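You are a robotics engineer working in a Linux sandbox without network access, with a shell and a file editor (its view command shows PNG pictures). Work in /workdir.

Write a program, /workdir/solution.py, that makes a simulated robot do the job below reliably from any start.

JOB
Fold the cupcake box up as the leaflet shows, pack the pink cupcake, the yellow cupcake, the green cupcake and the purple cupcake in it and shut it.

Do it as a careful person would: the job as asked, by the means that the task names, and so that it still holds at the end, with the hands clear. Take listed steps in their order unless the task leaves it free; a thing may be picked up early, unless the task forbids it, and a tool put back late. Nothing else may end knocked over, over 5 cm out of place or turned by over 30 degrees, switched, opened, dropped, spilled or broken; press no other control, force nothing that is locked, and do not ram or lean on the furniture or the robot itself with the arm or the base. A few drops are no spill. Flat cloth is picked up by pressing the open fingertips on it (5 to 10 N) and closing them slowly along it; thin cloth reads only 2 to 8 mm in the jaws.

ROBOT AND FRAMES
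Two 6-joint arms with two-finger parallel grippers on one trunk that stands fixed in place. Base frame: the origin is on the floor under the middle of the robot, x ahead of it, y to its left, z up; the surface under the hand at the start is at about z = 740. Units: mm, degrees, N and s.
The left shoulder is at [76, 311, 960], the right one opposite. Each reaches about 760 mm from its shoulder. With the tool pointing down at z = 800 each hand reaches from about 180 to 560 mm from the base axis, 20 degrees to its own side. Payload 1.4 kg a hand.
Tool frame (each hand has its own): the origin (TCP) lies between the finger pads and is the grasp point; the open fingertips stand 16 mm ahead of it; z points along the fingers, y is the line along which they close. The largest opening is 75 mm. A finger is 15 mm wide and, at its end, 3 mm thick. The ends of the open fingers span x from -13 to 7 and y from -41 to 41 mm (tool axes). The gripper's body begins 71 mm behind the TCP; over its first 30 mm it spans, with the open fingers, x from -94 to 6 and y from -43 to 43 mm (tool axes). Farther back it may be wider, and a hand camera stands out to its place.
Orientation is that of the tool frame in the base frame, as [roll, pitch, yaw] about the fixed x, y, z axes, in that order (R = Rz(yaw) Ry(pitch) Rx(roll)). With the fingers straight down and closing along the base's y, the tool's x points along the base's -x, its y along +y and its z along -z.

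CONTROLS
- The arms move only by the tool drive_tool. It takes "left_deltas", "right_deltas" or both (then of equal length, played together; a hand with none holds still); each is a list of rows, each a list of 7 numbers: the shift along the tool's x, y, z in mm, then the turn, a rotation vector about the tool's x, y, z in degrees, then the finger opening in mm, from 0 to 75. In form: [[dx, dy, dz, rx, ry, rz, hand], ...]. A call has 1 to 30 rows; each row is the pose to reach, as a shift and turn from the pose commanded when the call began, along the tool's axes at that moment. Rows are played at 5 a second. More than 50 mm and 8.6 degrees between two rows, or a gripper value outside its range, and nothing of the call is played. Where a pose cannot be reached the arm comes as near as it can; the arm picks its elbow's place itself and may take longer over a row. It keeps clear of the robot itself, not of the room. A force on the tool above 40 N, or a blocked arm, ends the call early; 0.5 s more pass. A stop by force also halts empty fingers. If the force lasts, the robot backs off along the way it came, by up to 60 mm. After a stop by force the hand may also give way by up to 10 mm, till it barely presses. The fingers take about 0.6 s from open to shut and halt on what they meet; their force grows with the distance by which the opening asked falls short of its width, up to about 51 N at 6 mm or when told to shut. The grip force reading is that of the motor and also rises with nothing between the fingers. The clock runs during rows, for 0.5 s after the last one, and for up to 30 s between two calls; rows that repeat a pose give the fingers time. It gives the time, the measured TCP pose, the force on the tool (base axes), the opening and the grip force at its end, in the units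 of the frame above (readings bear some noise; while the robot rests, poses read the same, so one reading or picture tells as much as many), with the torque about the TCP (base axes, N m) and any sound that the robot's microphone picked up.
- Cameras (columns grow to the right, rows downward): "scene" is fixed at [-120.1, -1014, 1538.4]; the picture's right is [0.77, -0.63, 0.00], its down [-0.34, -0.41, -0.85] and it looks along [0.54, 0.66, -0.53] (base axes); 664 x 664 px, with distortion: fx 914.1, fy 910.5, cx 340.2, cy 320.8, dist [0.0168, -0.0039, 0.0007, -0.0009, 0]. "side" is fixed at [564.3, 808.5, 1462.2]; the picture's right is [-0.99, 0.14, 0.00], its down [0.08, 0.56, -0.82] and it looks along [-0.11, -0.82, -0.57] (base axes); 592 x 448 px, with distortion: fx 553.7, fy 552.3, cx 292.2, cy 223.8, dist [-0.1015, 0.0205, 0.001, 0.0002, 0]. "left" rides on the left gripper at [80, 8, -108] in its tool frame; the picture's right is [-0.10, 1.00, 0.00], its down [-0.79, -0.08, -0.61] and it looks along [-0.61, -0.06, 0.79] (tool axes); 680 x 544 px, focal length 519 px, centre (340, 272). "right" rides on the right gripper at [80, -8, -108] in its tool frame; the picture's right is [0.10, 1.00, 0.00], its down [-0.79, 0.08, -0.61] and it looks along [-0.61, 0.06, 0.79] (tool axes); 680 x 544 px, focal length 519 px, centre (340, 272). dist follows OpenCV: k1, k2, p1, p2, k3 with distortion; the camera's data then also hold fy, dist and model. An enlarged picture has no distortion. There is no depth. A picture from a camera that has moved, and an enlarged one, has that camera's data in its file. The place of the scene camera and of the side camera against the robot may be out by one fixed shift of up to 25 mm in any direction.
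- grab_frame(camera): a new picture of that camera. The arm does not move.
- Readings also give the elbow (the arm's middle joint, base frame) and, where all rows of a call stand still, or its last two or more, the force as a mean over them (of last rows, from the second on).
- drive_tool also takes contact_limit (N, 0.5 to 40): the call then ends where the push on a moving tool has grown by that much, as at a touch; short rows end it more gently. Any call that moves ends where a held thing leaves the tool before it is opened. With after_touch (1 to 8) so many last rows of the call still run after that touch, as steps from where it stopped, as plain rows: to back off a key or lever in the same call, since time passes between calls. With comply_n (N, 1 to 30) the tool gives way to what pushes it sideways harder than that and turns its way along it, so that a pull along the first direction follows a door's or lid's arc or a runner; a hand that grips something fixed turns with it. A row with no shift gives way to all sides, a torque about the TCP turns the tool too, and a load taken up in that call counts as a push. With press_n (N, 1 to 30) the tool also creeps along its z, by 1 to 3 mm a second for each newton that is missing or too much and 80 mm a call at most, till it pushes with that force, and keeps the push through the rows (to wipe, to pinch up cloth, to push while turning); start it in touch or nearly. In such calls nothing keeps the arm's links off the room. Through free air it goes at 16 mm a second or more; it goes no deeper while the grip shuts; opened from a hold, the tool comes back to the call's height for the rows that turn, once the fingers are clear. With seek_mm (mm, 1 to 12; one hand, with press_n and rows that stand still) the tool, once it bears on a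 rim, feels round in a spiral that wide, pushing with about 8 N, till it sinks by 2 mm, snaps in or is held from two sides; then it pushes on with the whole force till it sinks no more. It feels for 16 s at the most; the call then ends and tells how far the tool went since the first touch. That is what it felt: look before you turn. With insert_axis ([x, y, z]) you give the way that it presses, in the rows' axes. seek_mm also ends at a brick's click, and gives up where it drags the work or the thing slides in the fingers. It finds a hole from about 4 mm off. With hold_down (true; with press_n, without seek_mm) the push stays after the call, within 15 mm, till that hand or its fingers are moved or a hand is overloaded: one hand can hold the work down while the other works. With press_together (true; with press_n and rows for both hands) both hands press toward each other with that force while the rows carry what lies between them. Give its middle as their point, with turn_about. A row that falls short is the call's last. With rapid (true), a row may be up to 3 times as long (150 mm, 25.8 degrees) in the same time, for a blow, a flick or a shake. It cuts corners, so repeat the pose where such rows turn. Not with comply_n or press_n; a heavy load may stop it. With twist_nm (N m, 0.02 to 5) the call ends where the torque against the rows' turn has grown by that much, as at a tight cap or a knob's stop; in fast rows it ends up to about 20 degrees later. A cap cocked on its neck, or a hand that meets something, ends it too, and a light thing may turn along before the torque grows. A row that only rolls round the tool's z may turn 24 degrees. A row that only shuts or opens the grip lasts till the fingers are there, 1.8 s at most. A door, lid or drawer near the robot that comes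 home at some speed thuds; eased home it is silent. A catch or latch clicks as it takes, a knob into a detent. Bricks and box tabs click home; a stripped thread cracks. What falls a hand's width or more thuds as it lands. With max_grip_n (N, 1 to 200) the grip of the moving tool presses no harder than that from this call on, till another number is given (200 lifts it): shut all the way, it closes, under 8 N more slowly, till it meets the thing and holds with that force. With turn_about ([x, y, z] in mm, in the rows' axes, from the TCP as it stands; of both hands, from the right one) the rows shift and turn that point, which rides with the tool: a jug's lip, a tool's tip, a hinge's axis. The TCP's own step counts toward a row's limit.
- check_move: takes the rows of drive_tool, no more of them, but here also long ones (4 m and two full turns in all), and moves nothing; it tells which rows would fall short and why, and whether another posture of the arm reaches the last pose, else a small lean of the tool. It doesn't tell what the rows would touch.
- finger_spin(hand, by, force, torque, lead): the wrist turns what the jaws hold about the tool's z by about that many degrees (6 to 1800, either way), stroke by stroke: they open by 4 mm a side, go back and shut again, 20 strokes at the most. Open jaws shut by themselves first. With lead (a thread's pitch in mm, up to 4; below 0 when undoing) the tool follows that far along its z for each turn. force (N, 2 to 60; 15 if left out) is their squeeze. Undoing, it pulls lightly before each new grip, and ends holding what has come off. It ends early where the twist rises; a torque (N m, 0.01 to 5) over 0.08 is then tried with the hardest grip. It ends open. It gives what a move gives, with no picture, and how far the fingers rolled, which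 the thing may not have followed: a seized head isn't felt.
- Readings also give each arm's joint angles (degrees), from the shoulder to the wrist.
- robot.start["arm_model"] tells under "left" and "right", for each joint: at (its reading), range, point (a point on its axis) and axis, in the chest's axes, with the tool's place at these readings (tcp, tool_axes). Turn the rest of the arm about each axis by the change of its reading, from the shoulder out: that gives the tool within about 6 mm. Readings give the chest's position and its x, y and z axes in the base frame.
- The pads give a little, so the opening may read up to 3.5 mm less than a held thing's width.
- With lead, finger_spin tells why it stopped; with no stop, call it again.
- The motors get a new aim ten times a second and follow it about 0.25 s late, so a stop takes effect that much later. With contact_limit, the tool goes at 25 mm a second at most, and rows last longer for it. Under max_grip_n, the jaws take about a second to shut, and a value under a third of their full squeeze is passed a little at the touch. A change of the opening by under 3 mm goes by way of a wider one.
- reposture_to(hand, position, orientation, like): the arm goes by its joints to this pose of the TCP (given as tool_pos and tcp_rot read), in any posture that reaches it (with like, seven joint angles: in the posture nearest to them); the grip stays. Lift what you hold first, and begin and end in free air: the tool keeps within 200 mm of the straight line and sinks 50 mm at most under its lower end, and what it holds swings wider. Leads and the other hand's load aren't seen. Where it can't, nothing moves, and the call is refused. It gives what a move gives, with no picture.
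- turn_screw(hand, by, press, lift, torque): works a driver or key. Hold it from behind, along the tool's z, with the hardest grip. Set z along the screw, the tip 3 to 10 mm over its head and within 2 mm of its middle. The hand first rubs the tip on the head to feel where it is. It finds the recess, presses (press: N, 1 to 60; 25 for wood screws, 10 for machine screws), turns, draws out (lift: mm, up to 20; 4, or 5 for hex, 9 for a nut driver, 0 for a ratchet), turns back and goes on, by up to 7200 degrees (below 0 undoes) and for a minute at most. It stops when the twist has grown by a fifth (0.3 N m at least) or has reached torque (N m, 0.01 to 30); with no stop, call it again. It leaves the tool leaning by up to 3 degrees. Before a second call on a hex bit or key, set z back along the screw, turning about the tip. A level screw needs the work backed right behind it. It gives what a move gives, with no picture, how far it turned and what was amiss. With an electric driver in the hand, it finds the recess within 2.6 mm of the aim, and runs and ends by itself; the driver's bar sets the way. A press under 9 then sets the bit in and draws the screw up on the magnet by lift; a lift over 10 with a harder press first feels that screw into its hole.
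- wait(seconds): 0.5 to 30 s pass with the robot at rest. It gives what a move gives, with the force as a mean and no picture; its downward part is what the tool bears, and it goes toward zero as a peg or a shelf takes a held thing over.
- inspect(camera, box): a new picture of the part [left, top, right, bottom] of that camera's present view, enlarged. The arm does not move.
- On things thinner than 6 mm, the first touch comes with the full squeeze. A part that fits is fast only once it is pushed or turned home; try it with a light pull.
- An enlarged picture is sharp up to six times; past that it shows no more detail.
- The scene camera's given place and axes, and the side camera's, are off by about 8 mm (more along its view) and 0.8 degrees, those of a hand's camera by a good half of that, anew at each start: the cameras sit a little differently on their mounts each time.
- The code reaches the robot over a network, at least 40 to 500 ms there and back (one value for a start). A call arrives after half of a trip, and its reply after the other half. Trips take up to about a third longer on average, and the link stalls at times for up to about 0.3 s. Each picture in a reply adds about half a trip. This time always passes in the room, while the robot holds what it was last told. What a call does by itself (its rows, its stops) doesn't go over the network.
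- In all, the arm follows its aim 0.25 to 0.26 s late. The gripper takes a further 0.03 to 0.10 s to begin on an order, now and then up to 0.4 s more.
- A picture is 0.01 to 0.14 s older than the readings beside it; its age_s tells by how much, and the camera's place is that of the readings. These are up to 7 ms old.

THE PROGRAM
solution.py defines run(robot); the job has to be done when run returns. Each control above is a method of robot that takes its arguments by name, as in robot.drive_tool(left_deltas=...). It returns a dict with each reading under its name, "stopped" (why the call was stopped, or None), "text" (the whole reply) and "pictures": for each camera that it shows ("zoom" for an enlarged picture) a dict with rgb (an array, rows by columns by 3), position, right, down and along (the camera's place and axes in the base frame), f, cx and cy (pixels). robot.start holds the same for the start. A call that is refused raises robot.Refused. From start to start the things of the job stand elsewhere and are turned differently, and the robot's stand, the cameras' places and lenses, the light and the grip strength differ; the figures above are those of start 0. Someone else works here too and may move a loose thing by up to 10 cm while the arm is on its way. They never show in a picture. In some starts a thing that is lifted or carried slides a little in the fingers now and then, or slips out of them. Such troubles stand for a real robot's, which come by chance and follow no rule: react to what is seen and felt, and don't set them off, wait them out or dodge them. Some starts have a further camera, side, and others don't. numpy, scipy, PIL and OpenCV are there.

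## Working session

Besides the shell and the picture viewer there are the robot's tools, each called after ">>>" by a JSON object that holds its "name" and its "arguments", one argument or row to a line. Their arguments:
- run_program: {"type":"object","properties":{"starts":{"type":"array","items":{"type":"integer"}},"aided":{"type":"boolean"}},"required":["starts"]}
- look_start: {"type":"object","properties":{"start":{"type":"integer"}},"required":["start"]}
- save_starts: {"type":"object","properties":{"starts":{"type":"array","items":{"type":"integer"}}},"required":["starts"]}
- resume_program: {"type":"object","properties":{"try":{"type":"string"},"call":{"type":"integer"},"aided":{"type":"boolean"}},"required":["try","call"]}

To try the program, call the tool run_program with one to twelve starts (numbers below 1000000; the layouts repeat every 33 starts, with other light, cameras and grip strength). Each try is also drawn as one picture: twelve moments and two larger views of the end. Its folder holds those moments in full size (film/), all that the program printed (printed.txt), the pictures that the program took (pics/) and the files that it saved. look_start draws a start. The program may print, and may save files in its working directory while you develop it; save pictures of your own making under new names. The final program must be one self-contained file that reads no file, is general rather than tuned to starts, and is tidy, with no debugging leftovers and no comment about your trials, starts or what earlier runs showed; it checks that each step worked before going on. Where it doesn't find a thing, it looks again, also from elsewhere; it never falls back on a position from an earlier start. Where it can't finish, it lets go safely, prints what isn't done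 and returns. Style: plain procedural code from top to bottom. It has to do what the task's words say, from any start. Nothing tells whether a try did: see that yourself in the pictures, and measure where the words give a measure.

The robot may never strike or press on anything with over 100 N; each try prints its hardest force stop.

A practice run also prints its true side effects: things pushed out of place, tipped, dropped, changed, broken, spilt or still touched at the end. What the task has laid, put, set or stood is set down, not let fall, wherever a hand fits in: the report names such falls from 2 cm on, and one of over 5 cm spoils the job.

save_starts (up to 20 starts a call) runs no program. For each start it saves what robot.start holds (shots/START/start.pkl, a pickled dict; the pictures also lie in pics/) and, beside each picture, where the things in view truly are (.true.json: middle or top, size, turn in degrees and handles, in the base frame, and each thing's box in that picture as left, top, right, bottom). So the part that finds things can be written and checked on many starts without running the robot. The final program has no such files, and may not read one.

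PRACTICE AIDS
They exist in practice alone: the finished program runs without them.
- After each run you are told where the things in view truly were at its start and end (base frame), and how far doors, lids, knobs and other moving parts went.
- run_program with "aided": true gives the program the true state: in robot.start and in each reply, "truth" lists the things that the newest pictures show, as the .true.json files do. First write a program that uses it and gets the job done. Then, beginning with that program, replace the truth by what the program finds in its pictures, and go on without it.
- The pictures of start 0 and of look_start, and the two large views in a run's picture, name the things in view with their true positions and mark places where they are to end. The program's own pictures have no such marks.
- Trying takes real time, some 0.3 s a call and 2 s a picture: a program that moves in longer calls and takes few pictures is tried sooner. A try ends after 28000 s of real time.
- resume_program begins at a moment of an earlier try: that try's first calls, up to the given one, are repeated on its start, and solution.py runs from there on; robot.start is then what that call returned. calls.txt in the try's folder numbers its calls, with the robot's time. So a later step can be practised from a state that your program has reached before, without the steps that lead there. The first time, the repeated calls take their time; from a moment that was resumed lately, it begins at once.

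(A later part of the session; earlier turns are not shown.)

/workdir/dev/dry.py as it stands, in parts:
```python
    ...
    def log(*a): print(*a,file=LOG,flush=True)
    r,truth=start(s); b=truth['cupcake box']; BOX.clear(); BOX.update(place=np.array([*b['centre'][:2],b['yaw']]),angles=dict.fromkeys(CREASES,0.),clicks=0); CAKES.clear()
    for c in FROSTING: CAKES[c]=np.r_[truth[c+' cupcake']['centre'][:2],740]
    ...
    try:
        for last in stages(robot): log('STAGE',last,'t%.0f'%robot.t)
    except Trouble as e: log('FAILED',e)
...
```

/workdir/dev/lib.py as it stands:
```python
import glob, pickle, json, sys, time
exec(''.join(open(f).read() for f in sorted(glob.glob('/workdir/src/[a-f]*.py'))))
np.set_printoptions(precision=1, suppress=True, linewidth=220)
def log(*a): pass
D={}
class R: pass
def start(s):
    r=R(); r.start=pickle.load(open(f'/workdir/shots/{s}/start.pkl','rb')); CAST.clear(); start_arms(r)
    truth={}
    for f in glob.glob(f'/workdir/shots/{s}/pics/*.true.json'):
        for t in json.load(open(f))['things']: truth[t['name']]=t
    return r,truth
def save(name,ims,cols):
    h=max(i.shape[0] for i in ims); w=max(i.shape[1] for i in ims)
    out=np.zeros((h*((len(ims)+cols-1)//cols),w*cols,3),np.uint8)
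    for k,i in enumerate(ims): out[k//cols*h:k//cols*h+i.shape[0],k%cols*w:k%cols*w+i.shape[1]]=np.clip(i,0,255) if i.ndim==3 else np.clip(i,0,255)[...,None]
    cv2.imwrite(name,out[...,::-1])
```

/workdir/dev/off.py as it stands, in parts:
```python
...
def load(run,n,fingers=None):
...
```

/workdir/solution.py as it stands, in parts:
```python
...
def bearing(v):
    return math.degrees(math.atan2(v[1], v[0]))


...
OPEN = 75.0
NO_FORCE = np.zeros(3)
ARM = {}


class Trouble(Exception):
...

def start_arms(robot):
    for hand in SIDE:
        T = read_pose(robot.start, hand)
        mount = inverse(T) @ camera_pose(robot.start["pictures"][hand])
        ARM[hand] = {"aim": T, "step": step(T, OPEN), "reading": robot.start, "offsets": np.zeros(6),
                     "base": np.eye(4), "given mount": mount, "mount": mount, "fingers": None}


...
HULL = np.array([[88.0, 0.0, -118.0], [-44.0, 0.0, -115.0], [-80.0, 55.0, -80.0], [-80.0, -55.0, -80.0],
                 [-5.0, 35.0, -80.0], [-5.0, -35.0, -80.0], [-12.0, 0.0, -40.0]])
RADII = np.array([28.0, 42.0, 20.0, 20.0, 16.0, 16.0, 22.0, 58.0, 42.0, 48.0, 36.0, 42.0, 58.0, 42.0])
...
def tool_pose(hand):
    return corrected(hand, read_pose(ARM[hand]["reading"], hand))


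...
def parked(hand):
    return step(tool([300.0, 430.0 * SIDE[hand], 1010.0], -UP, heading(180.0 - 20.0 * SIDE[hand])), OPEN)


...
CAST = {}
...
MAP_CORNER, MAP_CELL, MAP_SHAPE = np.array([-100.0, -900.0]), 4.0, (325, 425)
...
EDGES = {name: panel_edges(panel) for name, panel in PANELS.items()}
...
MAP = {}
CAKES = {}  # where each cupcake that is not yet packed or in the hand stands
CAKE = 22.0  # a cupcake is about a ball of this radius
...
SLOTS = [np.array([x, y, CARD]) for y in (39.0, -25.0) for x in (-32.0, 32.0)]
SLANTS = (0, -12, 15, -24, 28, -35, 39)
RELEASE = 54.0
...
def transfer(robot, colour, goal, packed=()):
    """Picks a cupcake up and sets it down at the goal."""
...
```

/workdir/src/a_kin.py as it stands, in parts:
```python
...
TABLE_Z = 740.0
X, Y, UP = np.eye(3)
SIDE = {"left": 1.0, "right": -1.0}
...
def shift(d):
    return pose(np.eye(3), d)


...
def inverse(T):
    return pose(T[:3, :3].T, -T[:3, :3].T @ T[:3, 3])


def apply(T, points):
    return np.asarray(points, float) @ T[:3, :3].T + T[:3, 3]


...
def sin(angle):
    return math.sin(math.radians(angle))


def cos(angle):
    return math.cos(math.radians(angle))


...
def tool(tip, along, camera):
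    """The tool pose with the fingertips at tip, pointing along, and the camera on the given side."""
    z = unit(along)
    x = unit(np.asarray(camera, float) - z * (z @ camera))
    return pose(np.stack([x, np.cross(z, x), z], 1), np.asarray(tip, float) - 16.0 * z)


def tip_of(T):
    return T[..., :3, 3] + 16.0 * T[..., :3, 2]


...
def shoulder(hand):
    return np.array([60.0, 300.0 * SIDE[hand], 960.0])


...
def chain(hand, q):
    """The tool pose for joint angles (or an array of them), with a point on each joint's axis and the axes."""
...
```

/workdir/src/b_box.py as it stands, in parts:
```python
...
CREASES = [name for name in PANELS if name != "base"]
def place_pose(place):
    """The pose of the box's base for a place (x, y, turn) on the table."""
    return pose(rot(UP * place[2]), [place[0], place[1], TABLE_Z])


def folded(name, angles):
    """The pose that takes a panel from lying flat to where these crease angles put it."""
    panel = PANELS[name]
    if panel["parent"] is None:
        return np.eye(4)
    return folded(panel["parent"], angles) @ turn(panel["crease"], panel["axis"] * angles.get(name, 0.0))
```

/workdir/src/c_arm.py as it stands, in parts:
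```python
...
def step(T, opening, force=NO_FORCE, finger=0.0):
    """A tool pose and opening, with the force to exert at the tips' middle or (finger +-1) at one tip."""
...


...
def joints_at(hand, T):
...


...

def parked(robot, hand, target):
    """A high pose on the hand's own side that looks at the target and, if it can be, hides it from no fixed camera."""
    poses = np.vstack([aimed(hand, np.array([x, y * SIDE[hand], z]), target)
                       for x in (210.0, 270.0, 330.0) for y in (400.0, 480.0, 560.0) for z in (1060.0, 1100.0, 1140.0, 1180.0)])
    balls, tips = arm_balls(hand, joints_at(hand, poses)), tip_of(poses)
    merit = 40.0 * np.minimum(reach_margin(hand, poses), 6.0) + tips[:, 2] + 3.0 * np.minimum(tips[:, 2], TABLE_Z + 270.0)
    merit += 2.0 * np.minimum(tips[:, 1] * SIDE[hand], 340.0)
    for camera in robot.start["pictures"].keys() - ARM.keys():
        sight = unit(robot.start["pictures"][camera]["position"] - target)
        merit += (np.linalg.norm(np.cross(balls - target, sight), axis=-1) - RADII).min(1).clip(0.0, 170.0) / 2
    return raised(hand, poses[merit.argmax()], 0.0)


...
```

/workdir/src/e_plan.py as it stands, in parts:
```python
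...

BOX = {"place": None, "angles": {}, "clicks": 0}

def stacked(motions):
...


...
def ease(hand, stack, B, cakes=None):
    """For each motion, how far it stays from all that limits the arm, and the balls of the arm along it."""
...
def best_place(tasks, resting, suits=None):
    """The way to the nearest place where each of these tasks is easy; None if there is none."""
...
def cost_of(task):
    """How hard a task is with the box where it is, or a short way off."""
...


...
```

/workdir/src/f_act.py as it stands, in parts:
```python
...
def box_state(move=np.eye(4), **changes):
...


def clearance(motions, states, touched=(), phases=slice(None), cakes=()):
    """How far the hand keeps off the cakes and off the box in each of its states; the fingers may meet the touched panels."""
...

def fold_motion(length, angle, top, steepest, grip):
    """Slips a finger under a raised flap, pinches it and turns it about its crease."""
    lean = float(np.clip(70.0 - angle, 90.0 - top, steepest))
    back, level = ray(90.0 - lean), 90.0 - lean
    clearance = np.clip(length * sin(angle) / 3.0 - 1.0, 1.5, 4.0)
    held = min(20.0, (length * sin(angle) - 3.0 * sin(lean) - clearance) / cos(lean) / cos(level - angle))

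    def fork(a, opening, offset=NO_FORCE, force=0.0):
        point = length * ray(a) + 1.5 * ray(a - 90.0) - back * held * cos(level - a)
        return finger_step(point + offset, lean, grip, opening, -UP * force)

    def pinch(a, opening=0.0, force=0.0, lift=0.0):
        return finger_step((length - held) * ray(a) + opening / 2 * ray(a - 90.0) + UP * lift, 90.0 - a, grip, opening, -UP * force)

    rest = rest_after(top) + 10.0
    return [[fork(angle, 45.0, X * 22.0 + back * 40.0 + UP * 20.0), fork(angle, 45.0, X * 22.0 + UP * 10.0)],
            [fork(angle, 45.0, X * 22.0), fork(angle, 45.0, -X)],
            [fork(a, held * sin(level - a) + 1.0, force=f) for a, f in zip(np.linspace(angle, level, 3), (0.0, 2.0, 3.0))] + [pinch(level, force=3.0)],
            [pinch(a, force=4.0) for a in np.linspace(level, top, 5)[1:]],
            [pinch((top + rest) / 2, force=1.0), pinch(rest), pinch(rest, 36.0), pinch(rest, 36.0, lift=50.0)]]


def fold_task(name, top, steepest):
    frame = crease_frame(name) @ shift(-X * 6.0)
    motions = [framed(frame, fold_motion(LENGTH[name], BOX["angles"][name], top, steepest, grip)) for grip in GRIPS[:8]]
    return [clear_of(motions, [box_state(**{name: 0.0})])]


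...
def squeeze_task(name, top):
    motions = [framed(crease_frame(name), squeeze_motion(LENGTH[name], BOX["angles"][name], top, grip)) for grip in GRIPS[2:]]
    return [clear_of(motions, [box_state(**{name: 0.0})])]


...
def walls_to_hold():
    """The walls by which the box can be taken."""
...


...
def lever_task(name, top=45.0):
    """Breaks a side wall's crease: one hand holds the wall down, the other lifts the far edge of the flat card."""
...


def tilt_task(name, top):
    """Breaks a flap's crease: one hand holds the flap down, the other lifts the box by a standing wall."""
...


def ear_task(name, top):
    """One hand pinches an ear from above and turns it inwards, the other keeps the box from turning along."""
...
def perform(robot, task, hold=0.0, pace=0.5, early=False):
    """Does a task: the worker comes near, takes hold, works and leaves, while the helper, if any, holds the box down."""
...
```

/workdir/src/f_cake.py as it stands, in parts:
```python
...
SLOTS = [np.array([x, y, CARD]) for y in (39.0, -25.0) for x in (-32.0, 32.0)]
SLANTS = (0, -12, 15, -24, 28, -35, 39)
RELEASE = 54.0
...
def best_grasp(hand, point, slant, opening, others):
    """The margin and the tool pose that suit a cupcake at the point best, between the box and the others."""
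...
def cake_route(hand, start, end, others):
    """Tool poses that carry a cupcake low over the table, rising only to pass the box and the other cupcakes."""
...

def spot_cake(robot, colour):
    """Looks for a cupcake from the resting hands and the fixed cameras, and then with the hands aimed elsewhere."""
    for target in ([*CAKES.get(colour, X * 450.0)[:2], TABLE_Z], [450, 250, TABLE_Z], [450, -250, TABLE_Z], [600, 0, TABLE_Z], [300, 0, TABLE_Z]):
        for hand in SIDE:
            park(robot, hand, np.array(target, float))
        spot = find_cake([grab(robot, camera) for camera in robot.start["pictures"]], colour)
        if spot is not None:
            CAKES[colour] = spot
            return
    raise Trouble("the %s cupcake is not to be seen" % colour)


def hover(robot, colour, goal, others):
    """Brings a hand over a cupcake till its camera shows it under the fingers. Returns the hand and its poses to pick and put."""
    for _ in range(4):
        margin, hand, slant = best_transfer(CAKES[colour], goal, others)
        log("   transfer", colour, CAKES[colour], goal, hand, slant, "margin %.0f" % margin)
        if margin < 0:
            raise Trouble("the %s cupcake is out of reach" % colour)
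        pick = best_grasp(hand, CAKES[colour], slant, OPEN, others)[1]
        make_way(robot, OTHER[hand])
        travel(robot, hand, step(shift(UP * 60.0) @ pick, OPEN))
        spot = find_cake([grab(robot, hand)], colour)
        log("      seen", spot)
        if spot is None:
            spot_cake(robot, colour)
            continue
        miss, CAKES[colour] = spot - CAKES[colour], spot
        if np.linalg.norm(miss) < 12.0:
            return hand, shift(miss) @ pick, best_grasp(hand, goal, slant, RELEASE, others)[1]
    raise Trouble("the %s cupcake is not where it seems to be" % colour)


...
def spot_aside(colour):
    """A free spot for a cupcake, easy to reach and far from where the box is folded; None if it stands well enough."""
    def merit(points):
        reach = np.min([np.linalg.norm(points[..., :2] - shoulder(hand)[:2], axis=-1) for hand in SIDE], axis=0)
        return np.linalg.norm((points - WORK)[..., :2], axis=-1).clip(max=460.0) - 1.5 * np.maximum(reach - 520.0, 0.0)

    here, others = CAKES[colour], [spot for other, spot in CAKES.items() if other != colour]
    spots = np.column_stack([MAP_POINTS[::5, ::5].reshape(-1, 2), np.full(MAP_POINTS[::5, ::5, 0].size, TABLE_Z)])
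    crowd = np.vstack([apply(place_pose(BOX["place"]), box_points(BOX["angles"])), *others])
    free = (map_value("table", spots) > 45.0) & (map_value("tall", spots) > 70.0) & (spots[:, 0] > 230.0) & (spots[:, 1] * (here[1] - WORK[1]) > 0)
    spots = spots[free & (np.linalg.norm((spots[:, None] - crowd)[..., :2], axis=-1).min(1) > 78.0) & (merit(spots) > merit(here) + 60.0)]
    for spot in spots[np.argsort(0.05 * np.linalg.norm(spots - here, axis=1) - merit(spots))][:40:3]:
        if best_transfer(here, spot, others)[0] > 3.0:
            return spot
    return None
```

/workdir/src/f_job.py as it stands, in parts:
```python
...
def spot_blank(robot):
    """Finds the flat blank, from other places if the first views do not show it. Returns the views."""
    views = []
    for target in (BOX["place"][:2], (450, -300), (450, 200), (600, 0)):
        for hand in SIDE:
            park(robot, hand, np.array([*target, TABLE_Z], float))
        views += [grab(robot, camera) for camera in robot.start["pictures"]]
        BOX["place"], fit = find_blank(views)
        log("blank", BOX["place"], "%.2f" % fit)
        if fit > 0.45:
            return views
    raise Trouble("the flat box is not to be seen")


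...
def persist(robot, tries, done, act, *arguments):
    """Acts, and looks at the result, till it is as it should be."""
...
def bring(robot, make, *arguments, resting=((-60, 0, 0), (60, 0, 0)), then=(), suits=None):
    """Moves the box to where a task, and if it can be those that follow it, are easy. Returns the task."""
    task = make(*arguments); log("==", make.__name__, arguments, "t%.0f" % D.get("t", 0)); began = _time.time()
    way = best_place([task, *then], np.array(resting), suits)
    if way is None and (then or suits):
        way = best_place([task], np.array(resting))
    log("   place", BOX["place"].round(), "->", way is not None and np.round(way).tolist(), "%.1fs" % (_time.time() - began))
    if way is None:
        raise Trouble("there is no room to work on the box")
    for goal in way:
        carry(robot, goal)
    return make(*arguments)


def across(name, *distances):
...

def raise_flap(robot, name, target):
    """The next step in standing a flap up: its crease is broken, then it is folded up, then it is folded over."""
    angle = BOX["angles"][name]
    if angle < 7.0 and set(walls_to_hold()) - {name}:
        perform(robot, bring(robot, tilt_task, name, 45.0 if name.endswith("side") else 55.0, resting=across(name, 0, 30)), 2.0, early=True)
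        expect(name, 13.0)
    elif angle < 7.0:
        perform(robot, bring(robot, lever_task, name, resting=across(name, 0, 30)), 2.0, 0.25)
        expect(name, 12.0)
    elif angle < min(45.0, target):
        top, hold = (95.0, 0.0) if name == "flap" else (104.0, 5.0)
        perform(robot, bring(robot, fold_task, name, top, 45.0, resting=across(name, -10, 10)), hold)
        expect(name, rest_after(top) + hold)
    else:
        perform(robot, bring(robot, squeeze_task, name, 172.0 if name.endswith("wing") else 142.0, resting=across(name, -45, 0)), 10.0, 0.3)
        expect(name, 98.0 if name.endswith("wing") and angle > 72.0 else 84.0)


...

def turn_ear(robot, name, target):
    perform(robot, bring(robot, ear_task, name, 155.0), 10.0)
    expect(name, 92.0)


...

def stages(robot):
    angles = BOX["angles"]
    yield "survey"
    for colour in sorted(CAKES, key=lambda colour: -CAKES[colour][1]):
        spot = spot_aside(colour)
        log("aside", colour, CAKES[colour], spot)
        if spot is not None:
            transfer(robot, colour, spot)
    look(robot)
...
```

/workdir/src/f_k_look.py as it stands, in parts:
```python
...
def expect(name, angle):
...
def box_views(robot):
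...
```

```bash
cd /workdir; ls src; grep -h -B3 '!!' dev/dry/0.txt | cut -c1-150; cat > dev/m4.py <<'E'
exec(open('/workdir/dev/lib.py').read())
MAP['tall']=np.full(MAP_SHAPE,500.); MAP['table']=MAP['tall']
for s in range(20):
    r,truth=start(s); b=truth['cupcake box']; BOX.update(place=np.array([*b['centre'][:2],b['yaw']]),angles=dict.fromkeys(CREASES,0.))
    C={c:np.r_[truth[c+' cupcake']['centre'][:2],740] for c in FROSTING}
    for c,p in C.items():
        rr={h:np.linalg.norm((p-shoulder(h))[:2]) for h in SIDE}; h=min(rr,key=rr.get)
        if rr[h]>640: print(s,c,p[:2],h,int(rr[h]),[int(best_grasp(h,p,sl,OPEN,[])[0]) for sl in (15,28,34,39,42,45,48)])
E
python dev/m4.py
```

```text
a_kin.py
b_box.py
c_arm.py
d_see.py
d_tab.py
e_plan.py
f_act.py
f_cake.py
f_job.py
f_k_look.py
   carried 1.0 [400. -40. 510.] for [400. -40. 510.]
   transfer green [580. 220. 740.] [408.2 -89.8 743. ] left 15 margin 12
      seen [580. 220. 740.]
      !! joint -11 left 
      !! joint -11 left 
5 purple [704. -49.] right 691 [-6, -6, -6, -6, -6, -6, -6]
11 purple [745. 196.] left 692 [-6, -6, -6, -6, -6, -6, -6]
16 purple [708.   2.] left 713 [-6, -6, -6, -6, -6, -6, -6]
18 purple [680.  39.] left 672 [-6, -6, -6, -6, -6, -6, -6]
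```

```bash
cd /workdir; cat > dev/m5.py <<'E'
exec(open('/workdir/dev/lib.py').read())
r,truth=start(0); MAP.update(pickle.load(open('dev/dry/map0.pkl','rb')))
BOX.update(place=np.array([400,-40,150.]),angles={**dict.fromkeys(CREASES,90.),'back':41,'lid':10,'flap':42})
a,b=np.array([580,220,740.]),np.array([408.2,-89.8,743]); o=[np.array(p+[740.]) for p in ([580,300],[500,300],[360,300])]
pick,put=best_grasp('left',a,15,OPEN,o)[1],best_grasp('left',b,15,RELEASE,o)[1]
for T in cake_route('left',pick,put,o)[::2]: print(tip_of(T).round(),joints_at('left',T).round())
for sl in SLANTS: print(sl,[round(float(best_grasp('left',apply(place_pose(BOX['place']),p),sl,RELEASE,[])[0])) for p in SLOTS])
E
python dev/m5.py
```

```text
[583. 225. 811.] [  18.   60.   53.   63.  105. -103.]
[567. 199. 767.] [ 21.  73.  37.  72. 105. -82.]
[552. 173. 768.] [ 24.  85.  14.  88. 103. -63.]
[536. 147. 768.] [ 25.  85.  14.  91. 101. -45.]
[521. 120. 768.] [ 26.  86.  14.  94.  97. -28.]
[505.  94. 768.] [ 27.  86.  14.  95.  93. -11.]
[490.  67. 823.] [ 28.  80.  14. 101.  89.   5.]
[476.  39. 824.] [ 28.  80.  14. 100.  84.  21.]
[461.  12. 824.] [29. 80. 14. 98. 81. 38.]
[447. -15. 824.] [30. 79. 14. 95. 78. 56.]
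[434. -42. 825.] [33. 79. 14. 92. 76. 75.]
[420. -69. 825.] [36. 60. 50. 69. 75. 95.]
[407. -95. 825.] [ 40.  52.  65.  56.  76. 116.]
0 [6, 16, 12, 16]
-12 [3, 13, 12, 16]
15 [2, 16, 16, 1]
-24 [12, 12, 16, 16]
28 [-23, -18, -16, -16]
-35 [8, 8, 16, 16]
39 [-28, -23, -24, -24]
```

```bash
cd /workdir; python - <<'E'
s=open('/workdir/src/f_cake.py').read()
a=s.index('SLANTS ='); b=s.index('def spot_cake')
s=s[:a]+'''SLANTS = (0, 12, 24, 35, 45, 53)
RELEASE = 54.0
WORK = np.array([400.0, -100.0, TABLE_Z])  # about where both arms reach the box


def packed(colour):
    return np.abs(apply(inverse(place_pose(BOX["place"])), CAKES[colour])[:2]).max() < 66.0


def cake_centre(slant):
    """Where in the tool's frame a cupcake is held: at the very tips if the hand must stretch for it."""
    return np.array([-3.0, 0.0, 6.0] if slant < 40 else [-5.0, 0.0, 14.0])


def cake_motions(point, slant, opening):
    """Ways down to a cupcake that stands at the point, with the jaws level round its widest part."""
    motions = []
    for camera in map(heading, range(0, 360, 10)):
        T = tool(NO_FORCE, -camera * sin(slant) - UP * cos(slant), camera)
        T = shift(point + UP * (20.0 if slant < 40 else 24.0) - apply(T, cake_centre(slant))) @ T
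        motions.append([[step(shift(UP * height) @ T, opening) for height in (50.0, 25.0, 0.0)]])
    return motions


def best_grasp(hand, point, slant, opening, others):
    """The margin and the tool pose that suit a cupcake at the point best, between the box and the others."""
    B = place_pose(BOX["place"])
    motions = cake_motions(apply(inverse(B), point), slant, opening)
    gaps = clearance(motions, [box_state()], cakes=[apply(inverse(B), other) for other in others])
    margins = np.minimum(ease(hand, stacked(motions), B, others)[0], 3.0 * gaps + 3.0)
    return margins.max(), B @ motions[margins.argmax()][0][-1][0]


def best_transfer(start, goal, others):
    """The margin, the hand and the slant for taking a cupcake from start to goal."""
    ways = [(min(best_grasp(hand, start, slant, OPEN, others)[0], best_grasp(hand, goal, slant, RELEASE, others)[0], 12.0), hand, slant)
            for hand in SIDE for slant in SLANTS]
    return max(ways, key=lambda way: way[0] - 0.05 * way[2])


def cake_route(hand, start, end, others):
    """Tool poses that carry a cupcake low over the table, rising only to pass the box and the other cupcakes."""
    a, b = joints_at(hand, start), joints_at(hand, end)
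    tops = np.vstack([apply(place_pose(BOX["place"]) @ folded(name, BOX["angles"]), points) for name, (points, _) in EDGES.items()]
                     + [other + UP * 2.0 * CAKE for other in others])
    radii, poses = np.r_[RADII[:len(HULL) - 1], CAKE][:, None], []
    for share in np.linspace(0.0, 1.0, 2 + int(np.abs((b - a) * [4, 3, 2, 1, 1, 1]).max() / 8.0)):
        T = ARM[hand]["base"] @ chain(hand, a + (b - a) * share)[0]
        balls = apply(T, np.vstack([HULL[:-1], cake_centre(0)]))[:, None]
        near = np.linalg.norm((tops - balls)[..., :2], axis=-1) < radii + 55.0
        poses.append(shift(UP * (np.where(near, tops[:, 2], TABLE_Z) + radii + 14.0 - balls[..., 2]).max()) @ T)
    return poses


'''+s[b:]
s=s.replace("        if margin < 0:\n","        if margin < -4.5:\n")
s=s.replace('''        if np.linalg.norm(miss) < 12.0:
''','''        if slant > 40 and np.linalg.norm(miss) < 30.0:
            miss = pick[:3, 1] * (miss @ pick[:3, 1])
        if np.linalg.norm(miss) < 12.0:
''')
s=s.replace('''    for spot in spots[np.argsort(0.05 * np.linalg.norm(spots - here, axis=1) - merit(spots))][:40:3]:
        if best_transfer(here, spot, others)[0] > 3.0:
''','''    pick = max(best_grasp(hand, here, slant, OPEN, others)[0] for hand in SIDE for slant in SLANTS)
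    for spot in spots[np.argsort(0.05 * np.linalg.norm(spots - here, axis=1) - merit(spots))][:120:4]:
        if best_transfer(here, spot, others)[0] > min(3.0, pick - 1.0):
''')
open('/workdir/src/f_cake.py','w').write(s)
E
sed -i 's/(15,28,34,39,42,45,48)/(24,35,45,50,53,56)/; s/rr\[h\]>640/rr[h]>600/' dev/m4.py; python dev/m4.py; sed -i "s/'left',a,15/'left',a,0/; s/'left',b,15/'left',b,0/" dev/m5.py; python dev/m5.py
```

```text
1 purple [637.  50.] left 628 [-6, 4, 16, 9, 1, 0]
4 green [624.  85.] left 603 [-6, 14, 16, 9, 1, -6]
5 purple [704. -49.] right 691 [-6, -6, -6, 6, 1, -6]
10 pink [633.  80.] left 613 [-6, 11, 16, 9, 1, -6]
11 purple [745. 196.] left 692 [-6, -6, -6, 5, 1, -2]
12 yellow [649. 124.] left 614 [-6, 11, 16, 9, 1, -6]
16 pink [680. 144.] left 639 [-6, -6, 16, 9, 1, -6]
16 purple [708.   2.] left 713 [-6, -6, -6, -6, -2, -6]
17 purple [664.  95.] left 637 [-6, -4, 16, 9, 1, -6]
18 purple [680.  39.] left 672 [-6, -6, 6, 9, 1, -6]
[582. 223. 766.] [  13.   67.   45.   67.   90. -107.]
[567. 207. 766.] [ 15.  67.  46.  67.  90. -91.]
[551. 189. 766.] [ 18.  67.  46.  67.  90. -76.]
[534. 169. 766.] [ 20.  67.  46.  67.  90. -60.]
[517. 147. 766.] [ 22.  67.  46.  67.  90. -45.]
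[500. 124. 766.] [ 24.  67.  46.  67.  90. -29.]
[483.  98. 766.] [ 27.  67.  46.  67.  90. -13.]
[468.  72. 821.] [29. 65. 37. 78. 90.  2.]
[454.  44. 821.] [31. 65. 37. 78. 90. 18.]
[442.  17. 821.] [34. 65. 37. 78. 90. 34.]
[432. -10. 821.] [36. 65. 37. 78. 90. 49.]
[423. -36. 821.] [38. 65. 37. 78. 90. 65.]
[416. -60. 821.] [40. 65. 37. 78. 90. 80.]
[409. -82. 821.] [43. 65. 38. 77. 90. 96.]
0 [8, 16, 14, 16]
12 [4, 13, 13, 16]
24 [14, 15, 16, 16]
35 [8, 8, 16, 16]
45 [16, 16, 16, 11]
53 [4, 4, 4, -8]
```

```bash
cd /workdir; python - <<'E'
import re,glob
for f in glob.glob('src/*.py'):
    s=open(f).read(); o=s
    if 'def start_arms' in s:
        s=s.replace('def start_arms(robot):\n','def start_arms(robot):\n    CAMERAS.update(robot.start["pictures"])\n'.replace('robot.start["pictures"]','@@'))
        s=s.replace("ARM = {}\n","ARM = {}\nCAMERAS = {}  # the first picture of each camera\n")
    s=s.replace('robot.start["pictures"]','CAMERAS').replace('@@','robot.start["pictures"]').replace("parked(robot, hand, target)","parked(hand, target)")
    s=s.replace("SLANTS = (0, 12, 24, 35, 45, 53)","SLANTS = (0, 12, 24, 35, 44, 50, 53)")
    if s!=o: open(f,'w').write(s)
s=open('src/f_job.py').read()
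a=s.index('def raise_flap'); b=s.index('def turn_ear')
s=s[:a]+'''def at_angle(angle, make, name, *arguments):
    """The task as it will be when this panel stands at the angle."""
    now, BOX["angles"][name] = BOX["angles"][name], angle
    task = make(name, *arguments)
    BOX["angles"][name] = now
    return task


def raise_flap(robot, name):
    """The next step in standing a flap up: its crease is broken, then it is folded up, then it is folded over."""
    angle, top = BOX["angles"][name], 95.0 if name == "flap" else 104.0
    over = 172.0 if name.endswith("wing") else 142.0
    if angle < 7.0:
        then = [at_angle(15.0, fold_task, name, top)]
        if set(walls_to_hold()) - {name}:
            tilt = 45.0 if name.endswith("side") else 55.0
            perform(robot, bring(robot, tilt_task, name, tilt, resting=across(name, 0, 30), then=then), 2.0, early=True)
        else:
            perform(robot, bring(robot, lever_task, name, resting=across(name, 0, 30), then=then), 2.0, 0.25)
        expect(name, 13.0)
    elif angle < 45.0:
        perform(robot, bring(robot, fold_task, name, top, resting=across(name, -10, 10)), 0.0 if name == "flap" else 5.0)
        expect(name, 44.0 if name == "flap" else 58.0)
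    else:
        then = [at_angle(80.0, squeeze_task, name, over)] * (over > 142.0 and angle < 72.0)
        perform(robot, bring(robot, squeeze_task, name, over, resting=across(name, -45, 0), then=then), 10.0, 0.3)
        expect(name, 98.0 if over > 142.0 and angle > 72.0 else 84.0)


def stand_up(robot, name, target, act=raise_flap):
    persist(robot, 7, lambda: BOX["angles"][name] >= target, act, name)


'''+s[b:]
s=s.replace("def turn_ear(robot, name, target):","def turn_ear(robot, name):")
s=s.replace("way = best_place([task, *then], np.array(resting), suits)","way = best_place([*then, task], np.array(resting), suits)")
a=s.index('def stages')
s=s[:a]+'''def move_aside(robot, colour):
    spot = spot_aside(colour); log("aside", colour, CAKES[colour], spot)
    if spot is not None:
        transfer(robot, colour, spot)
    BOX["aside"].add(colour)


def make_room(robot):
    for colour in sorted(CAKES, key=lambda colour: -CAKES[colour][1]):
        persist(robot, 4, lambda: colour in BOX["aside"], move_aside, colour)


def fold_sides(robot):
    first, second = sorted(("left side", "right side"), key=lambda name: cost_of(lever_task(name)))
    for name, target in ((first, 45.0), (second, 80.0), (first, 80.0)):
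        stand_up(robot, name, target)


def fold_ears(robot):
    ears = [name for name in CREASES if name.endswith("ear")]
    while ears:
        ears.sort(key=lambda name: cost_of(ear_task(name, 155.0)))
        stand_up(robot, ears.pop(0), 86.0, turn_ear)


def fold_front(robot):
    persist(robot, 8, lambda: BOX.get("latched"), roll_front)


def fold_lid(robot):
    for name in sorted(("left wing", "right wing"), key=lambda name: cost_of(tilt_task(name, 55.0))):
        stand_up(robot, name, 92.0)
    stand_up(robot, "flap", 35.0)
    persist(robot, 5, lambda: BOX["angles"]["back"] > 28.0, ready_lid)


def pack_cakes(robot):
    bring(robot, shut_task, suits=suits_packing)
    for colour in sorted(CAKES, key=lambda colour: np.linalg.norm(CAKES[colour][:2] - BOX["place"][:2])):
        persist(robot, 4, lambda: packed(colour), pack, colour)


def shut_box(robot):
    CAKES.clear()
    persist(robot, 4, lambda: BOX.get("pressed"), close_lid)


STAGES = [("find the box and the cupcakes", survey), ("make room", make_room), ("fold the sides up", fold_sides),
          ("turn the ears in", fold_ears), ("roll the front wall", fold_front), ("fold the lid's wings and flap", fold_lid),
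          ("pack the cupcakes", pack_cakes), ("shut the box", shut_box)]
'''
open('src/f_job.py','w').write(s)
s=open('src/f_act.py').read()
s=s.replace("def fold_motion(length, angle, top, steepest, grip):","def fold_motion(length, angle, top, grip):").replace("90.0 - top, steepest))","90.0 - top, 45.0))").replace("def fold_task(name, top, steepest):","def fold_task(name, top):").replace("top, steepest, grip))","top, grip))")
open('src/f_act.py','w').write(s)
s=open('src/e_plan.py').read()
s=s.replace('"clicks": 0}','"clicks": 0, "aside": set()}')
open('src/e_plan.py','w').write(s)
s=open('dev/dry.py').read()
s=s.replace("clicks=0)","clicks=0,aside=set())").replace("for last in stages(robot): log(","for last,f in STAGES[1:]: f(robot); log(")
open('dev/dry.py','w').write(s)
E
cat > dev/h.py <<'E'

# ================= dev harness
import pickle, json, os, time as _time, traceback
np.set_printoptions(precision=1, suppress=True, linewidth=220)
LOG=open('log.txt','w')
def log(*a): print(*a,file=LOG,flush=True)
TH={}; D={'calls':0,'n':0,'real':{}}; PICS=[]
def _upd(r):
    for t in r.get('truth',[]) or []: TH[t['name'].replace('cupcake box ','')]=t
NAMES={'front wall':'front','wall top':'rim','inner wall':'inner','back wall':'back','lid':'lid','lid flap':'flap','right lid wing':'right wing','left lid wing':'left wing'}
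SHORT={'front':'F','rim':'T','inner':'I','back':'B','lid':'L','flap':'P'}
def short(k): return SHORT.get(k) or ''.join(w[0] for w in k.split())
def true_angles(): return {NAMES.get(k,k):t['now'] for k,t in TH.items() if 'now' in t}
def true_place(): b=TH['cupcake box']; return np.array([*b['centre'][:2],b['yaw']])
def tstr():
    if 'cupcake box' not in TH: return ''
    b=TH['cupcake box']; a=true_angles(); old=D.get('old',{}); s=''
    key=(*b['centre'],b['yaw'],b['tilt'])
    if key!=old.get('box'): s+='box(%d,%d,%d,%d t%d) '%key
    for k,v in a.items():
        if abs(v-old.get(k,0))>1.5: s+='%s=%.0f '%(short(k),v); old[k]=v
    for c in FROSTING:
        t=TH.get(c+' cupcake')
        if t and (np.abs(np.subtract(t['centre'],old.get(c,0))).max()>3 or abs(t['tilt']-old.get(c+'t',0))>8): old[c]=t['centre']; old[c+'t']=t['tilt']; s+='%s(%d,%d,%d t%d) '%(c[:2],*t['centre'],t['tilt'])
    old['box']=key; D['old']=old
    return s
class Proxy:
    def __init__(s,r): s.r=r; s.start=r.start; s.Refused=r.Refused; _upd(r.start)
    def __getattr__(s,n):
        f=getattr(s.r,n)
        def g(**k):
            t0=_time.time(); r=f(**k); D['calls']+=1; _upd(r); D['t']=r.get('time',D.get('t',0)); e=D['real'].setdefault(n,[0,0]); e[0]+=1; e[1]+=_time.time()-t0
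            if n in('grab_frame','inspect'):
                p=r['pictures'][k['camera'] if n=='grab_frame' else 'zoom']
                PICS.append((k['camera'],{**p,'rgb':cv2.imencode('.jpg',np.ascontiguousarray(p['rgb'][...,::-1]),[1,96])[1]},{h:{a:b for a,b in ARM[h]['reading'].items() if a not in('pictures','truth','text','arm_model')} for h in ARM}))
            if n in('drive_tool','wait'):
                odd=[l for l in r['text'].split('\n') if not l.startswith(('left_','right_','time','chest')) and 'joints allow' not in l]
                if odd: log('   ODD',str(odd)[:200])
            return r
        return g
def nowB(): return BOX.get('W',np.eye(4)) @ place_pose(true_place())
def say(tag,*hands):
    out=[tag,'t%.0f'%D.get('t',0)]; Bi=inverse(nowB()) if 'cupcake box' in TH else np.eye(4)
    for h in hands:
        r=ARM[h]['reading']; out+=[h[0],apply(Bi,tip_of(tool_pose(h))).round(),'e',(Bi[:3,:3]@(tip_of(tool_pose(h))-tip_of(ARM[h]['step'][0]))).round(),'F',(-Bi[:3,:3]@r[h+'_wrist_force']).round(),'w%.0f'%r[h+'_opening']]
    log(*out,tstr())
GLOBALS=('ARM','CAMERAS','CAST','FIXED','BOX','MAP','CAKES','TH','D')
def slim():
    for a in ARM.values(): a['reading']={k:v for k,v in a['reading'].items() if k not in('pictures','truth')}
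def mark(name):
    slim(); pickle.dump({g:globals()[g] for g in GLOBALS},open('ck_%s.pkl'%name,'wb')); log('MARK',name,'call',D['calls'],'t%.0f'%D['t'],{k:(v[0],int(v[1])) for k,v in D['real'].items()},'cpu %.0f'%_time.process_time())
def restore(run,name):
    for g,v in pickle.load(open('/workdir/runs/%s/ck_%s.pkl'%(run,name),'rb')).items(): globals()[g].update(v)
def dump(tag,**extra):
    slim(); D['n']+=1
    pickle.dump({'pics':list(PICS),'ARM':{h:{**a,'fingers':None if a['fingers'] is None else np.packbits(a['fingers'])} for h,a in ARM.items()},'CAST':CAST,'FIXED':FIXED,'BOX':BOX,'CAKES':CAKES,'TH':TH,**extra},open('%s%03d.pkl'%(tag,D['n']),'wb')); PICS.clear()
def truth_look(robot):
    if PICS: dump('other')
    box_views(robot); dump('look',before=D.get('before'))
    B=nowB(); BOX['place']=np.array([B[0,3],B[1,3],bearing(B[:3,0])]); BOX['angles'].update(true_angles()); D['before']=(BOX['place'].copy(),dict(BOX['angles'])); say('look')
def go(robot,first=0,last=99,run=None,name=None):
    robot=Proxy(robot)
    if run: restore(run,name or str(first-1)); _upd(robot.start)
    else: start_arms(robot)
    try:
        for i,(what,f) in list(enumerate(STAGES))[first:last+1]:
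            f(robot)
            if i==0:
                dump('survey')
                if TH:
                    BOX['W']=place_pose(BOX['place'])@inverse(place_pose(true_place())); log('place',BOX['place'],'true',true_place(),{c[:2]:(CAKES[c]-apply(BOX['W'],TH[c+' cupcake']['centre']))[:2].round().tolist() for c in CAKES if c+' cupcake' in TH})
                for h in SIDE: log(h,ARM[h]['offsets'],ARM[h]['base'][:3,3])
            mark(str(i))
    except Trouble as e: log('FAILED',what,e); say('end','left','right'); mark('end')
    except Exception: log(traceback.format_exc())
E
cat > dev/e18.py <<'E'
look=truth_look
def run(robot): go(robot,0,2)
E
cat > mk.sh <<'E'
#!/bin/bash
cd /workdir; cat src/[a-f]*.py dev/h.py "$@" > solution.py; python -m py_compile solution.py
E
./mk.sh dev/e18.py; export OMP_NUM_THREADS=1 OPENBLAS_NUM_THREADS=1; timeout 300 python dev/dry.py '[16]'; grep -c carried dev/dry/16.txt; grep -h -B1 "TROUBLE\|FAILED\|!!\|aside" dev/dry/16.txt | head -30
```

```text
16 4 views shut the box sim 1740 cpu 88
22
aside pink [680. 144. 740.] [560. 280. 740.]
--
      seen [680. 144. 740.]
aside green [558.  85. 740.] [560. 200. 740.]
--
      seen [558.  85. 740.]
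aside yellow [366.  39. 740.] [480. 200. 740.]
--
      seen [366.  39. 740.]
aside purple [708.   2. 740.] [640. 200. 740.]
   transfer purple [708.   2. 740.] [640. 200. 740.] left 53 margin -3
      !! joint -4 left travel
      seen [708.   2. 740.]
      !! joint -1 left 
```

>>> {"name": "run_program", "arguments": {
  "starts": [0,16,4],
  "aided": true
}}

```text
start 0: the program ran to its end; ended at 660 s after 316 calls; force stops 0; side effects: none; picture: runs/072_start0/film.png
truly, at the start (base frame, mm): cupcake box middle [473.0, -168.0, 741.0], turned -163.0 degrees; pink cupcake middle [511.0, 173.0, 761.0], turned -126.0 degrees; cupcake box inside top [473.0, -170.0, 743.0], turned -163.0 degrees; yellow cupcake middle [498.0, 83.0, 761.0], turned -34.0 degrees; green cupcake middle [591.0, 31.0, 761.0], turned -16.0 degrees; purple cupcake middle [621.0, 151.0, 761.0], turned -171.0 degrees; cupcake box right front ear middle [343.0, -94.0, 741.0], turned to -0.0 degrees (shut 90.0, open 0.0); cupcake box right side middle [374.0, -198.0, 741.0], turned to -0.0 degrees (shut 90.0, open 0.0); cupcake box front wall middle [442.0, -64.0, 741.0], turned to -0.0 degrees (shut 90.0, open 0.0); cupcake box wall top middle [433.0, -36.0, 741.0], turned to -0.0 degrees (shut 90.0, open 0.0); cupcake box inner wall middle [425.0, -8.0, 741.0], turned to -0.0 degrees (shut 90.0, open 0.0); cupcake box right back ear middle [405.0, -301.0, 741.0], turned to 0.0 degrees (shut 90.0, open 0.0); cupcake box back wall middle [504.0, -272.0, 741.0], turned to -0.0 degrees (shut 90.0, open 0.0); cupcake box left front ear middle [541.0, -36.0, 741.0], turned to -0.0 degrees (shut 90.0, open 0.0); cupcake box left side middle [572.0, -139.0,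 741.0], turned to -0.0 degrees (shut 90.0, open 0.0); cupcake box right lid wing middle [445.0, -400.0, 741.0], turned to 0.0 degrees (shut 90.0, open 0.0)
truly, at the end (base frame, mm): cupcake box middle [368.0, -45.0, 741.0], turned -140.0 degrees; pink cupcake middle [584.0, 296.0, 761.0], turned -129.0 degrees; cupcake box inside top [369.0, -46.0, 743.0], turned -140.0 degrees; yellow cupcake middle [365.0, 296.0, 761.0], turned -84.0 degrees; green cupcake middle [581.0, 215.0, 761.0], turned 43.0 degrees; purple cupcake middle [502.0, 295.0, 761.0], turned -112.0 degrees; cupcake box right back ear middle [357.0, -193.0, 742.0], turned to 0.3 degrees (shut 90.0, open 0.0); cupcake box right lid wing middle [434.0, -269.0, 742.0], turned to 0.1 degrees (shut 90.0, open 0.0); cupcake box left front ear middle [377.0, 103.0, 749.0], turned to 0.2 degrees (shut 90.0, open 0.0); cupcake box inner wall middle [261.0, 84.0, 742.0], turned to -0.0 degrees (shut 90.0, open 0.0); cupcake box right side middle [289.0, -111.0, 742.0], turned to 1.0 degrees (shut 90.0, open 0.0); cupcake box wall top middle [279.0, 61.0, 742.0], turned to 0.0 degrees (shut 90.0, open 0.0); cupcake box front wall middle [299.0, 39.0, 741.0], turned to 0.0 degrees (shut 90.0, open 0.0); cupcake box back wall middle [437.0, -128.0, 741.0], turned to 0.0 degrees (shut 90.0, open 0.0); cupcake box lid middle [503.0, -207.0, 741.0], turned to -0.0 degrees (shut 90.0, open 0.0); cupcake box right front ear middle [220.0, -28.0, 742.0], turned to -0.0 degrees (shut 90.0, open 0.0)
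truly, parts that move: cupcake box right front ear turns from 90 (shut) to 0 (open) degrees: -0 at the start, -0 to -0 on the way, -0 at the end; cupcake box right side turns from 90 (shut) to 0 (open) degrees: -0 at the start, -0 to 7.3 on the way, 1 at the end; cupcake box front wall turns from 90 (shut) to 0 (open) degrees: -0 at the start, -0 to 1.1 on the way, 0 at the end; cupcake box wall top turns from 90 (shut) to 0 (open) degrees: -0 at the start, -0 to -0 on the way, 0 at the end; cupcake box inner wall turns from 90 (shut) to 0 (open) degrees: -0 at the start, -0 to -0 on the way, -0 at the end; cupcake box right back ear turns from 90 (shut) to 0 (open) degrees: 0 at the start, 0 to 0.3 on the way, 0.3 at the end; cupcake box back wall turns from 90 (shut) to 0 (open) degrees: -0 at the start, -0 to 13.7 on the way, 0 at the end; cupcake box left front ear turns from 90 (shut) to 0 (open) degrees: -0 at the start, -0 to 0.2 on the way, 0.2 at the end
Trying again: the box is out of reach
Trying again: the box is out of reach
Trying again: the box is out of reach
Trying again: the box is out of reach
Trying again: the box is out of reach
Trying again: the box is out of reach

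start 16: the program ran to its end; ended at 19 s after 9 calls; force stops 0; side effects: none; picture: runs/072_start16/film.png
truly, at the start (base frame, mm): cupcake box middle [340.0, -202.0, 741.0], turned -57.0 degrees; pink cupcake middle [680.0, 144.0, 761.0], turned 165.0 degrees; cupcake box inside top [341.0, -201.0, 743.0], turned -57.0 degrees; yellow cupcake middle [366.0, 39.0, 761.0], turned 138.0 degrees; green cupcake middle [558.0, 85.0, 761.0], turned -34.0 degrees; purple cupcake middle [708.0, 2.0, 761.0], turned 148.0 degrees; cupcake box right side middle [397.0, -288.0, 741.0], turned to -0.0 degrees (shut 90.0, open 0.0); cupcake box right front ear middle [307.0, -347.0, 741.0], turned to -0.0 degrees (shut 90.0, open 0.0); cupcake box front wall middle [250.0, -261.0, 741.0], turned to -0.0 degrees (shut 90.0, open 0.0); cupcake box right back ear middle [487.0, -228.0, 741.0], turned to 0.0 degrees (shut 90.0, open 0.0); cupcake box back wall middle [430.0, -142.0, 741.0], turned to -0.0 degrees (shut 90.0, open 0.0); cupcake box wall top middle [225.0, -278.0, 741.0], turned to -0.0 degrees (shut 90.0, open 0.0); cupcake box left side middle [283.0, -116.0, 741.0], turned to -0.0 degrees (shut 90.0, open 0.0); cupcake box inner wall middle [200.0, -294.0, 741.0], turned to -0.0 degrees (shut 90.0, open 0.0); cupcake box left front ear middle [194.0, -175.0, 741.0], turned to -0.0 degrees (shut 90.0, open 0.0); cupcake box left back ear middle [373.0, -56.0, 741.0], turned to 0.0 degrees (shut 90.0, open 0.0)
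truly, at the end (base frame, mm): cupcake box middle [340.0, -202.0, 741.0], turned -57.0 degrees; pink cupcake middle [680.0, 144.0, 761.0], turned 165.0 degrees; cupcake box inside top [341.0, -201.0, 743.0], turned -57.0 degrees; yellow cupcake middle [366.0, 39.0, 761.0], turned 138.0 degrees; green cupcake middle [558.0, 85.0, 761.0], turned -34.0 degrees; purple cupcake middle [708.0, 2.0, 761.0], turned 148.0 degrees; cupcake box left side middle [283.0, -116.0, 741.0], turned to -0.0 degrees (shut 90.0, open 0.0); cupcake box left back ear middle [373.0, -56.0, 741.0], turned to 0.0 degrees (shut 90.0, open 0.0); cupcake box left front ear middle [194.0, -175.0, 741.0], turned to -0.0 degrees (shut 90.0, open 0.0); cupcake box back wall middle [430.0, -142.0, 741.0], turned to -0.0 degrees (shut 90.0, open 0.0); cupcake box front wall middle [250.0, -261.0, 741.0], turned to -0.0 degrees (shut 90.0, open 0.0); cupcake box wall top middle [225.0, -278.0, 741.0], turned to -0.0 degrees (shut 90.0, open 0.0); cupcake box inner wall middle [200.0, -294.0, 741.0], turned to -0.0 degrees (shut 90.0, open 0.0); cupcake box right side middle [397.0, -288.0, 741.0], turned to -0.0 degrees (shut 90.0, open 0.0); cupcake box left lid wing middle [468.0, -6.0, 741.0], turned to 0.0 degrees (shut 90.0, open 0.0); cupcake box right back ear middle [487.0, -228.0, 741.0], turned to 0.0 degrees (shut 90.0, open 0.0)
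truly, parts that move: cupcake box right side turns from 90 (shut) to 0 (open) degrees: -0 at the start, -0 to -0 on the way, -0 at the end; cupcake box right front ear turns from 90 (shut) to 0 (open) degrees: -0 at the start, -0 to -0 on the way, -0 at the end; cupcake box front wall turns from 90 (shut) to 0 (open) degrees: -0 at the start, -0 to -0 on the way, -0 at the end; cupcake box right back ear turns from 90 (shut) to 0 (open) degrees: 0 at the start, 0 to 0 on the way, 0 at the end; cupcake box back wall turns from 90 (shut) to 0 (open) degrees: -0 at the start, -0 to -0 on the way, -0 at the end; cupcake box wall top turns from 90 (shut) to 0 (open) degrees: -0 at the start, -0 to -0 on the way, -0 at the end; cupcake box left side turns from 90 (shut) to 0 (open) degrees: -0 at the start, -0 to -0 on the way, -0 at the end; cupcake box inner wall turns from 90 (shut) to 0 (open) degrees: -0 at the start, -0 to -0 on the way, -0 at the end

start 4: the program ran to its end; ended at 1194 s after 621 calls; force stops 0; side effects: none; picture: runs/072_start4/film.png
truly, at the start (base frame, mm): cupcake box middle [532.0, -214.0, 741.0], turned 167.0 degrees; pink cupcake middle [487.0, 117.0, 761.0], turned 62.0 degrees; cupcake box inside top [532.0, -215.0, 743.0], turned 167.0 degrees; yellow cupcake middle [640.0, 244.0, 761.0], turned 156.0 degrees; green cupcake middle [624.0, 85.0, 761.0], turned 104.0 degrees; purple cupcake middle [463.0, 33.0, 761.0], turned 130.0 degrees; cupcake box right front ear middle [455.0, -86.0, 741.0], turned to -0.0 degrees (shut 90.0, open 0.0); cupcake box right side middle [432.0, -191.0, 741.0], turned to -0.0 degrees (shut 90.0, open 0.0); cupcake box right back ear middle [408.0, -296.0, 741.0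], turned to 0.0 degrees (shut 90.0, open 0.0); cupcake box inner wall middle [569.0, -50.0, 741.0], turned to -0.0 degrees (shut 90.0, open 0.0); cupcake box wall top middle [563.0, -79.0, 741.0], turned to -0.0 degrees (shut 90.0, open 0.0); cupcake box front wall middle [556.0, -108.0, 741.0], turned to -0.0 degrees (shut 90.0, open 0.0); cupcake box back wall middle [509.0, -319.0, 741.0], turned to -0.0 degrees (shut 90.0, open 0.0); cupcake box right lid wing middle [395.0, -403.0, 741.0], turned to 0.0 degrees (shut 90.0, open 0.0)
truly, at the end (base frame, mm): cupcake box middle [538.0, -214.0, 742.0], turned 149.0 degrees; pink cupcake middle [486.0, 341.0, 761.0], turned 2.0 degrees; cupcake box inside top [537.0, -215.0, 743.0], turned 149.0 degrees; yellow cupcake middle [566.0, 342.0, 761.0], turned 156.0 degrees; green cupcake middle [588.0, 263.0, 761.0], turned 116.0 degrees; purple cupcake middle [508.0, 262.0, 761.0], turned 60.0 degrees; cupcake box right lid wing middle [348.0, -351.0, 741.0], turned to 0.0 degrees (shut 90.0, open 0.0); cupcake box right back ear middle [394.0, -253.0, 742.0], turned to 0.1 degrees (shut 90.0, open 0.0); cupcake box lid middle [429.0, -395.0, 741.0], turned to 0.0 degrees (shut 90.0, open 0.0); cupcake box lid flap middle [379.0, -480.0, 741.0], turned to 0.0 degrees (shut 90.0, open 0.0); cupcake box back wall middle [482.0, -307.0, 742.0], turned to -0.0 degrees (shut 90.0, open 0.0); cupcake box right side middle [449.0, -161.0, 742.0], turned to 0.0 degrees (shut 90.0, open 0.0); cupcake box left lid wing middle [507.0, -445.0, 742.0], turned to 0.0 degrees (shut 90.0, open 0.0); cupcake box left back ear middle [571.0, -359.0, 742.0], turned to 0.1 degrees (shut 90.0, open 0.0)
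truly, parts that move: cupcake box right front ear turns from 90 (shut) to 0 (open) degrees: -0 at the start, -0 to -0 on the way, 0 at the end; cupcake box right side turns from 90 (shut) to 0 (open) degrees: -0 at the start, -0 to 0.1 on the way, 0 at the end; cupcake box right back ear turns from 90 (shut) to 0 (open) degrees: 0 at the start, 0 to 0.1 on the way, 0.1 at the end; cupcake box inner wall turns from 90 (shut) to 0 (open) degrees: -0 at the start, -0 to -0 on the way, -0 at the end; cupcake box wall top turns from 90 (shut) to 0 (open) degrees: -0 at the start, -0 to -0 on the way, 0 at the end; cupcake box front wall turns from 90 (shut) to 0 (open) degrees: -0 at the start, -0 to 0.1 on the way, 0 at the end; cupcake box back wall turns from 90 (shut) to 0 (open) degrees: -0 at the start, -0 to 0.1 on the way, -0 at the end; cupcake box right lid wing turns from 90 (shut) to 0 (open) degrees: 0 at the start, 0 to 0 on the way, 0 at the end
Trying again: the box is out of reach
Trying again: the box is out of reach
Trying again: the box is out of reach
Trying again: the box is out of reach
Trying again: the box is out of reach
Trying again: the box is out of reach
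Trying again: the box is out of reach
```

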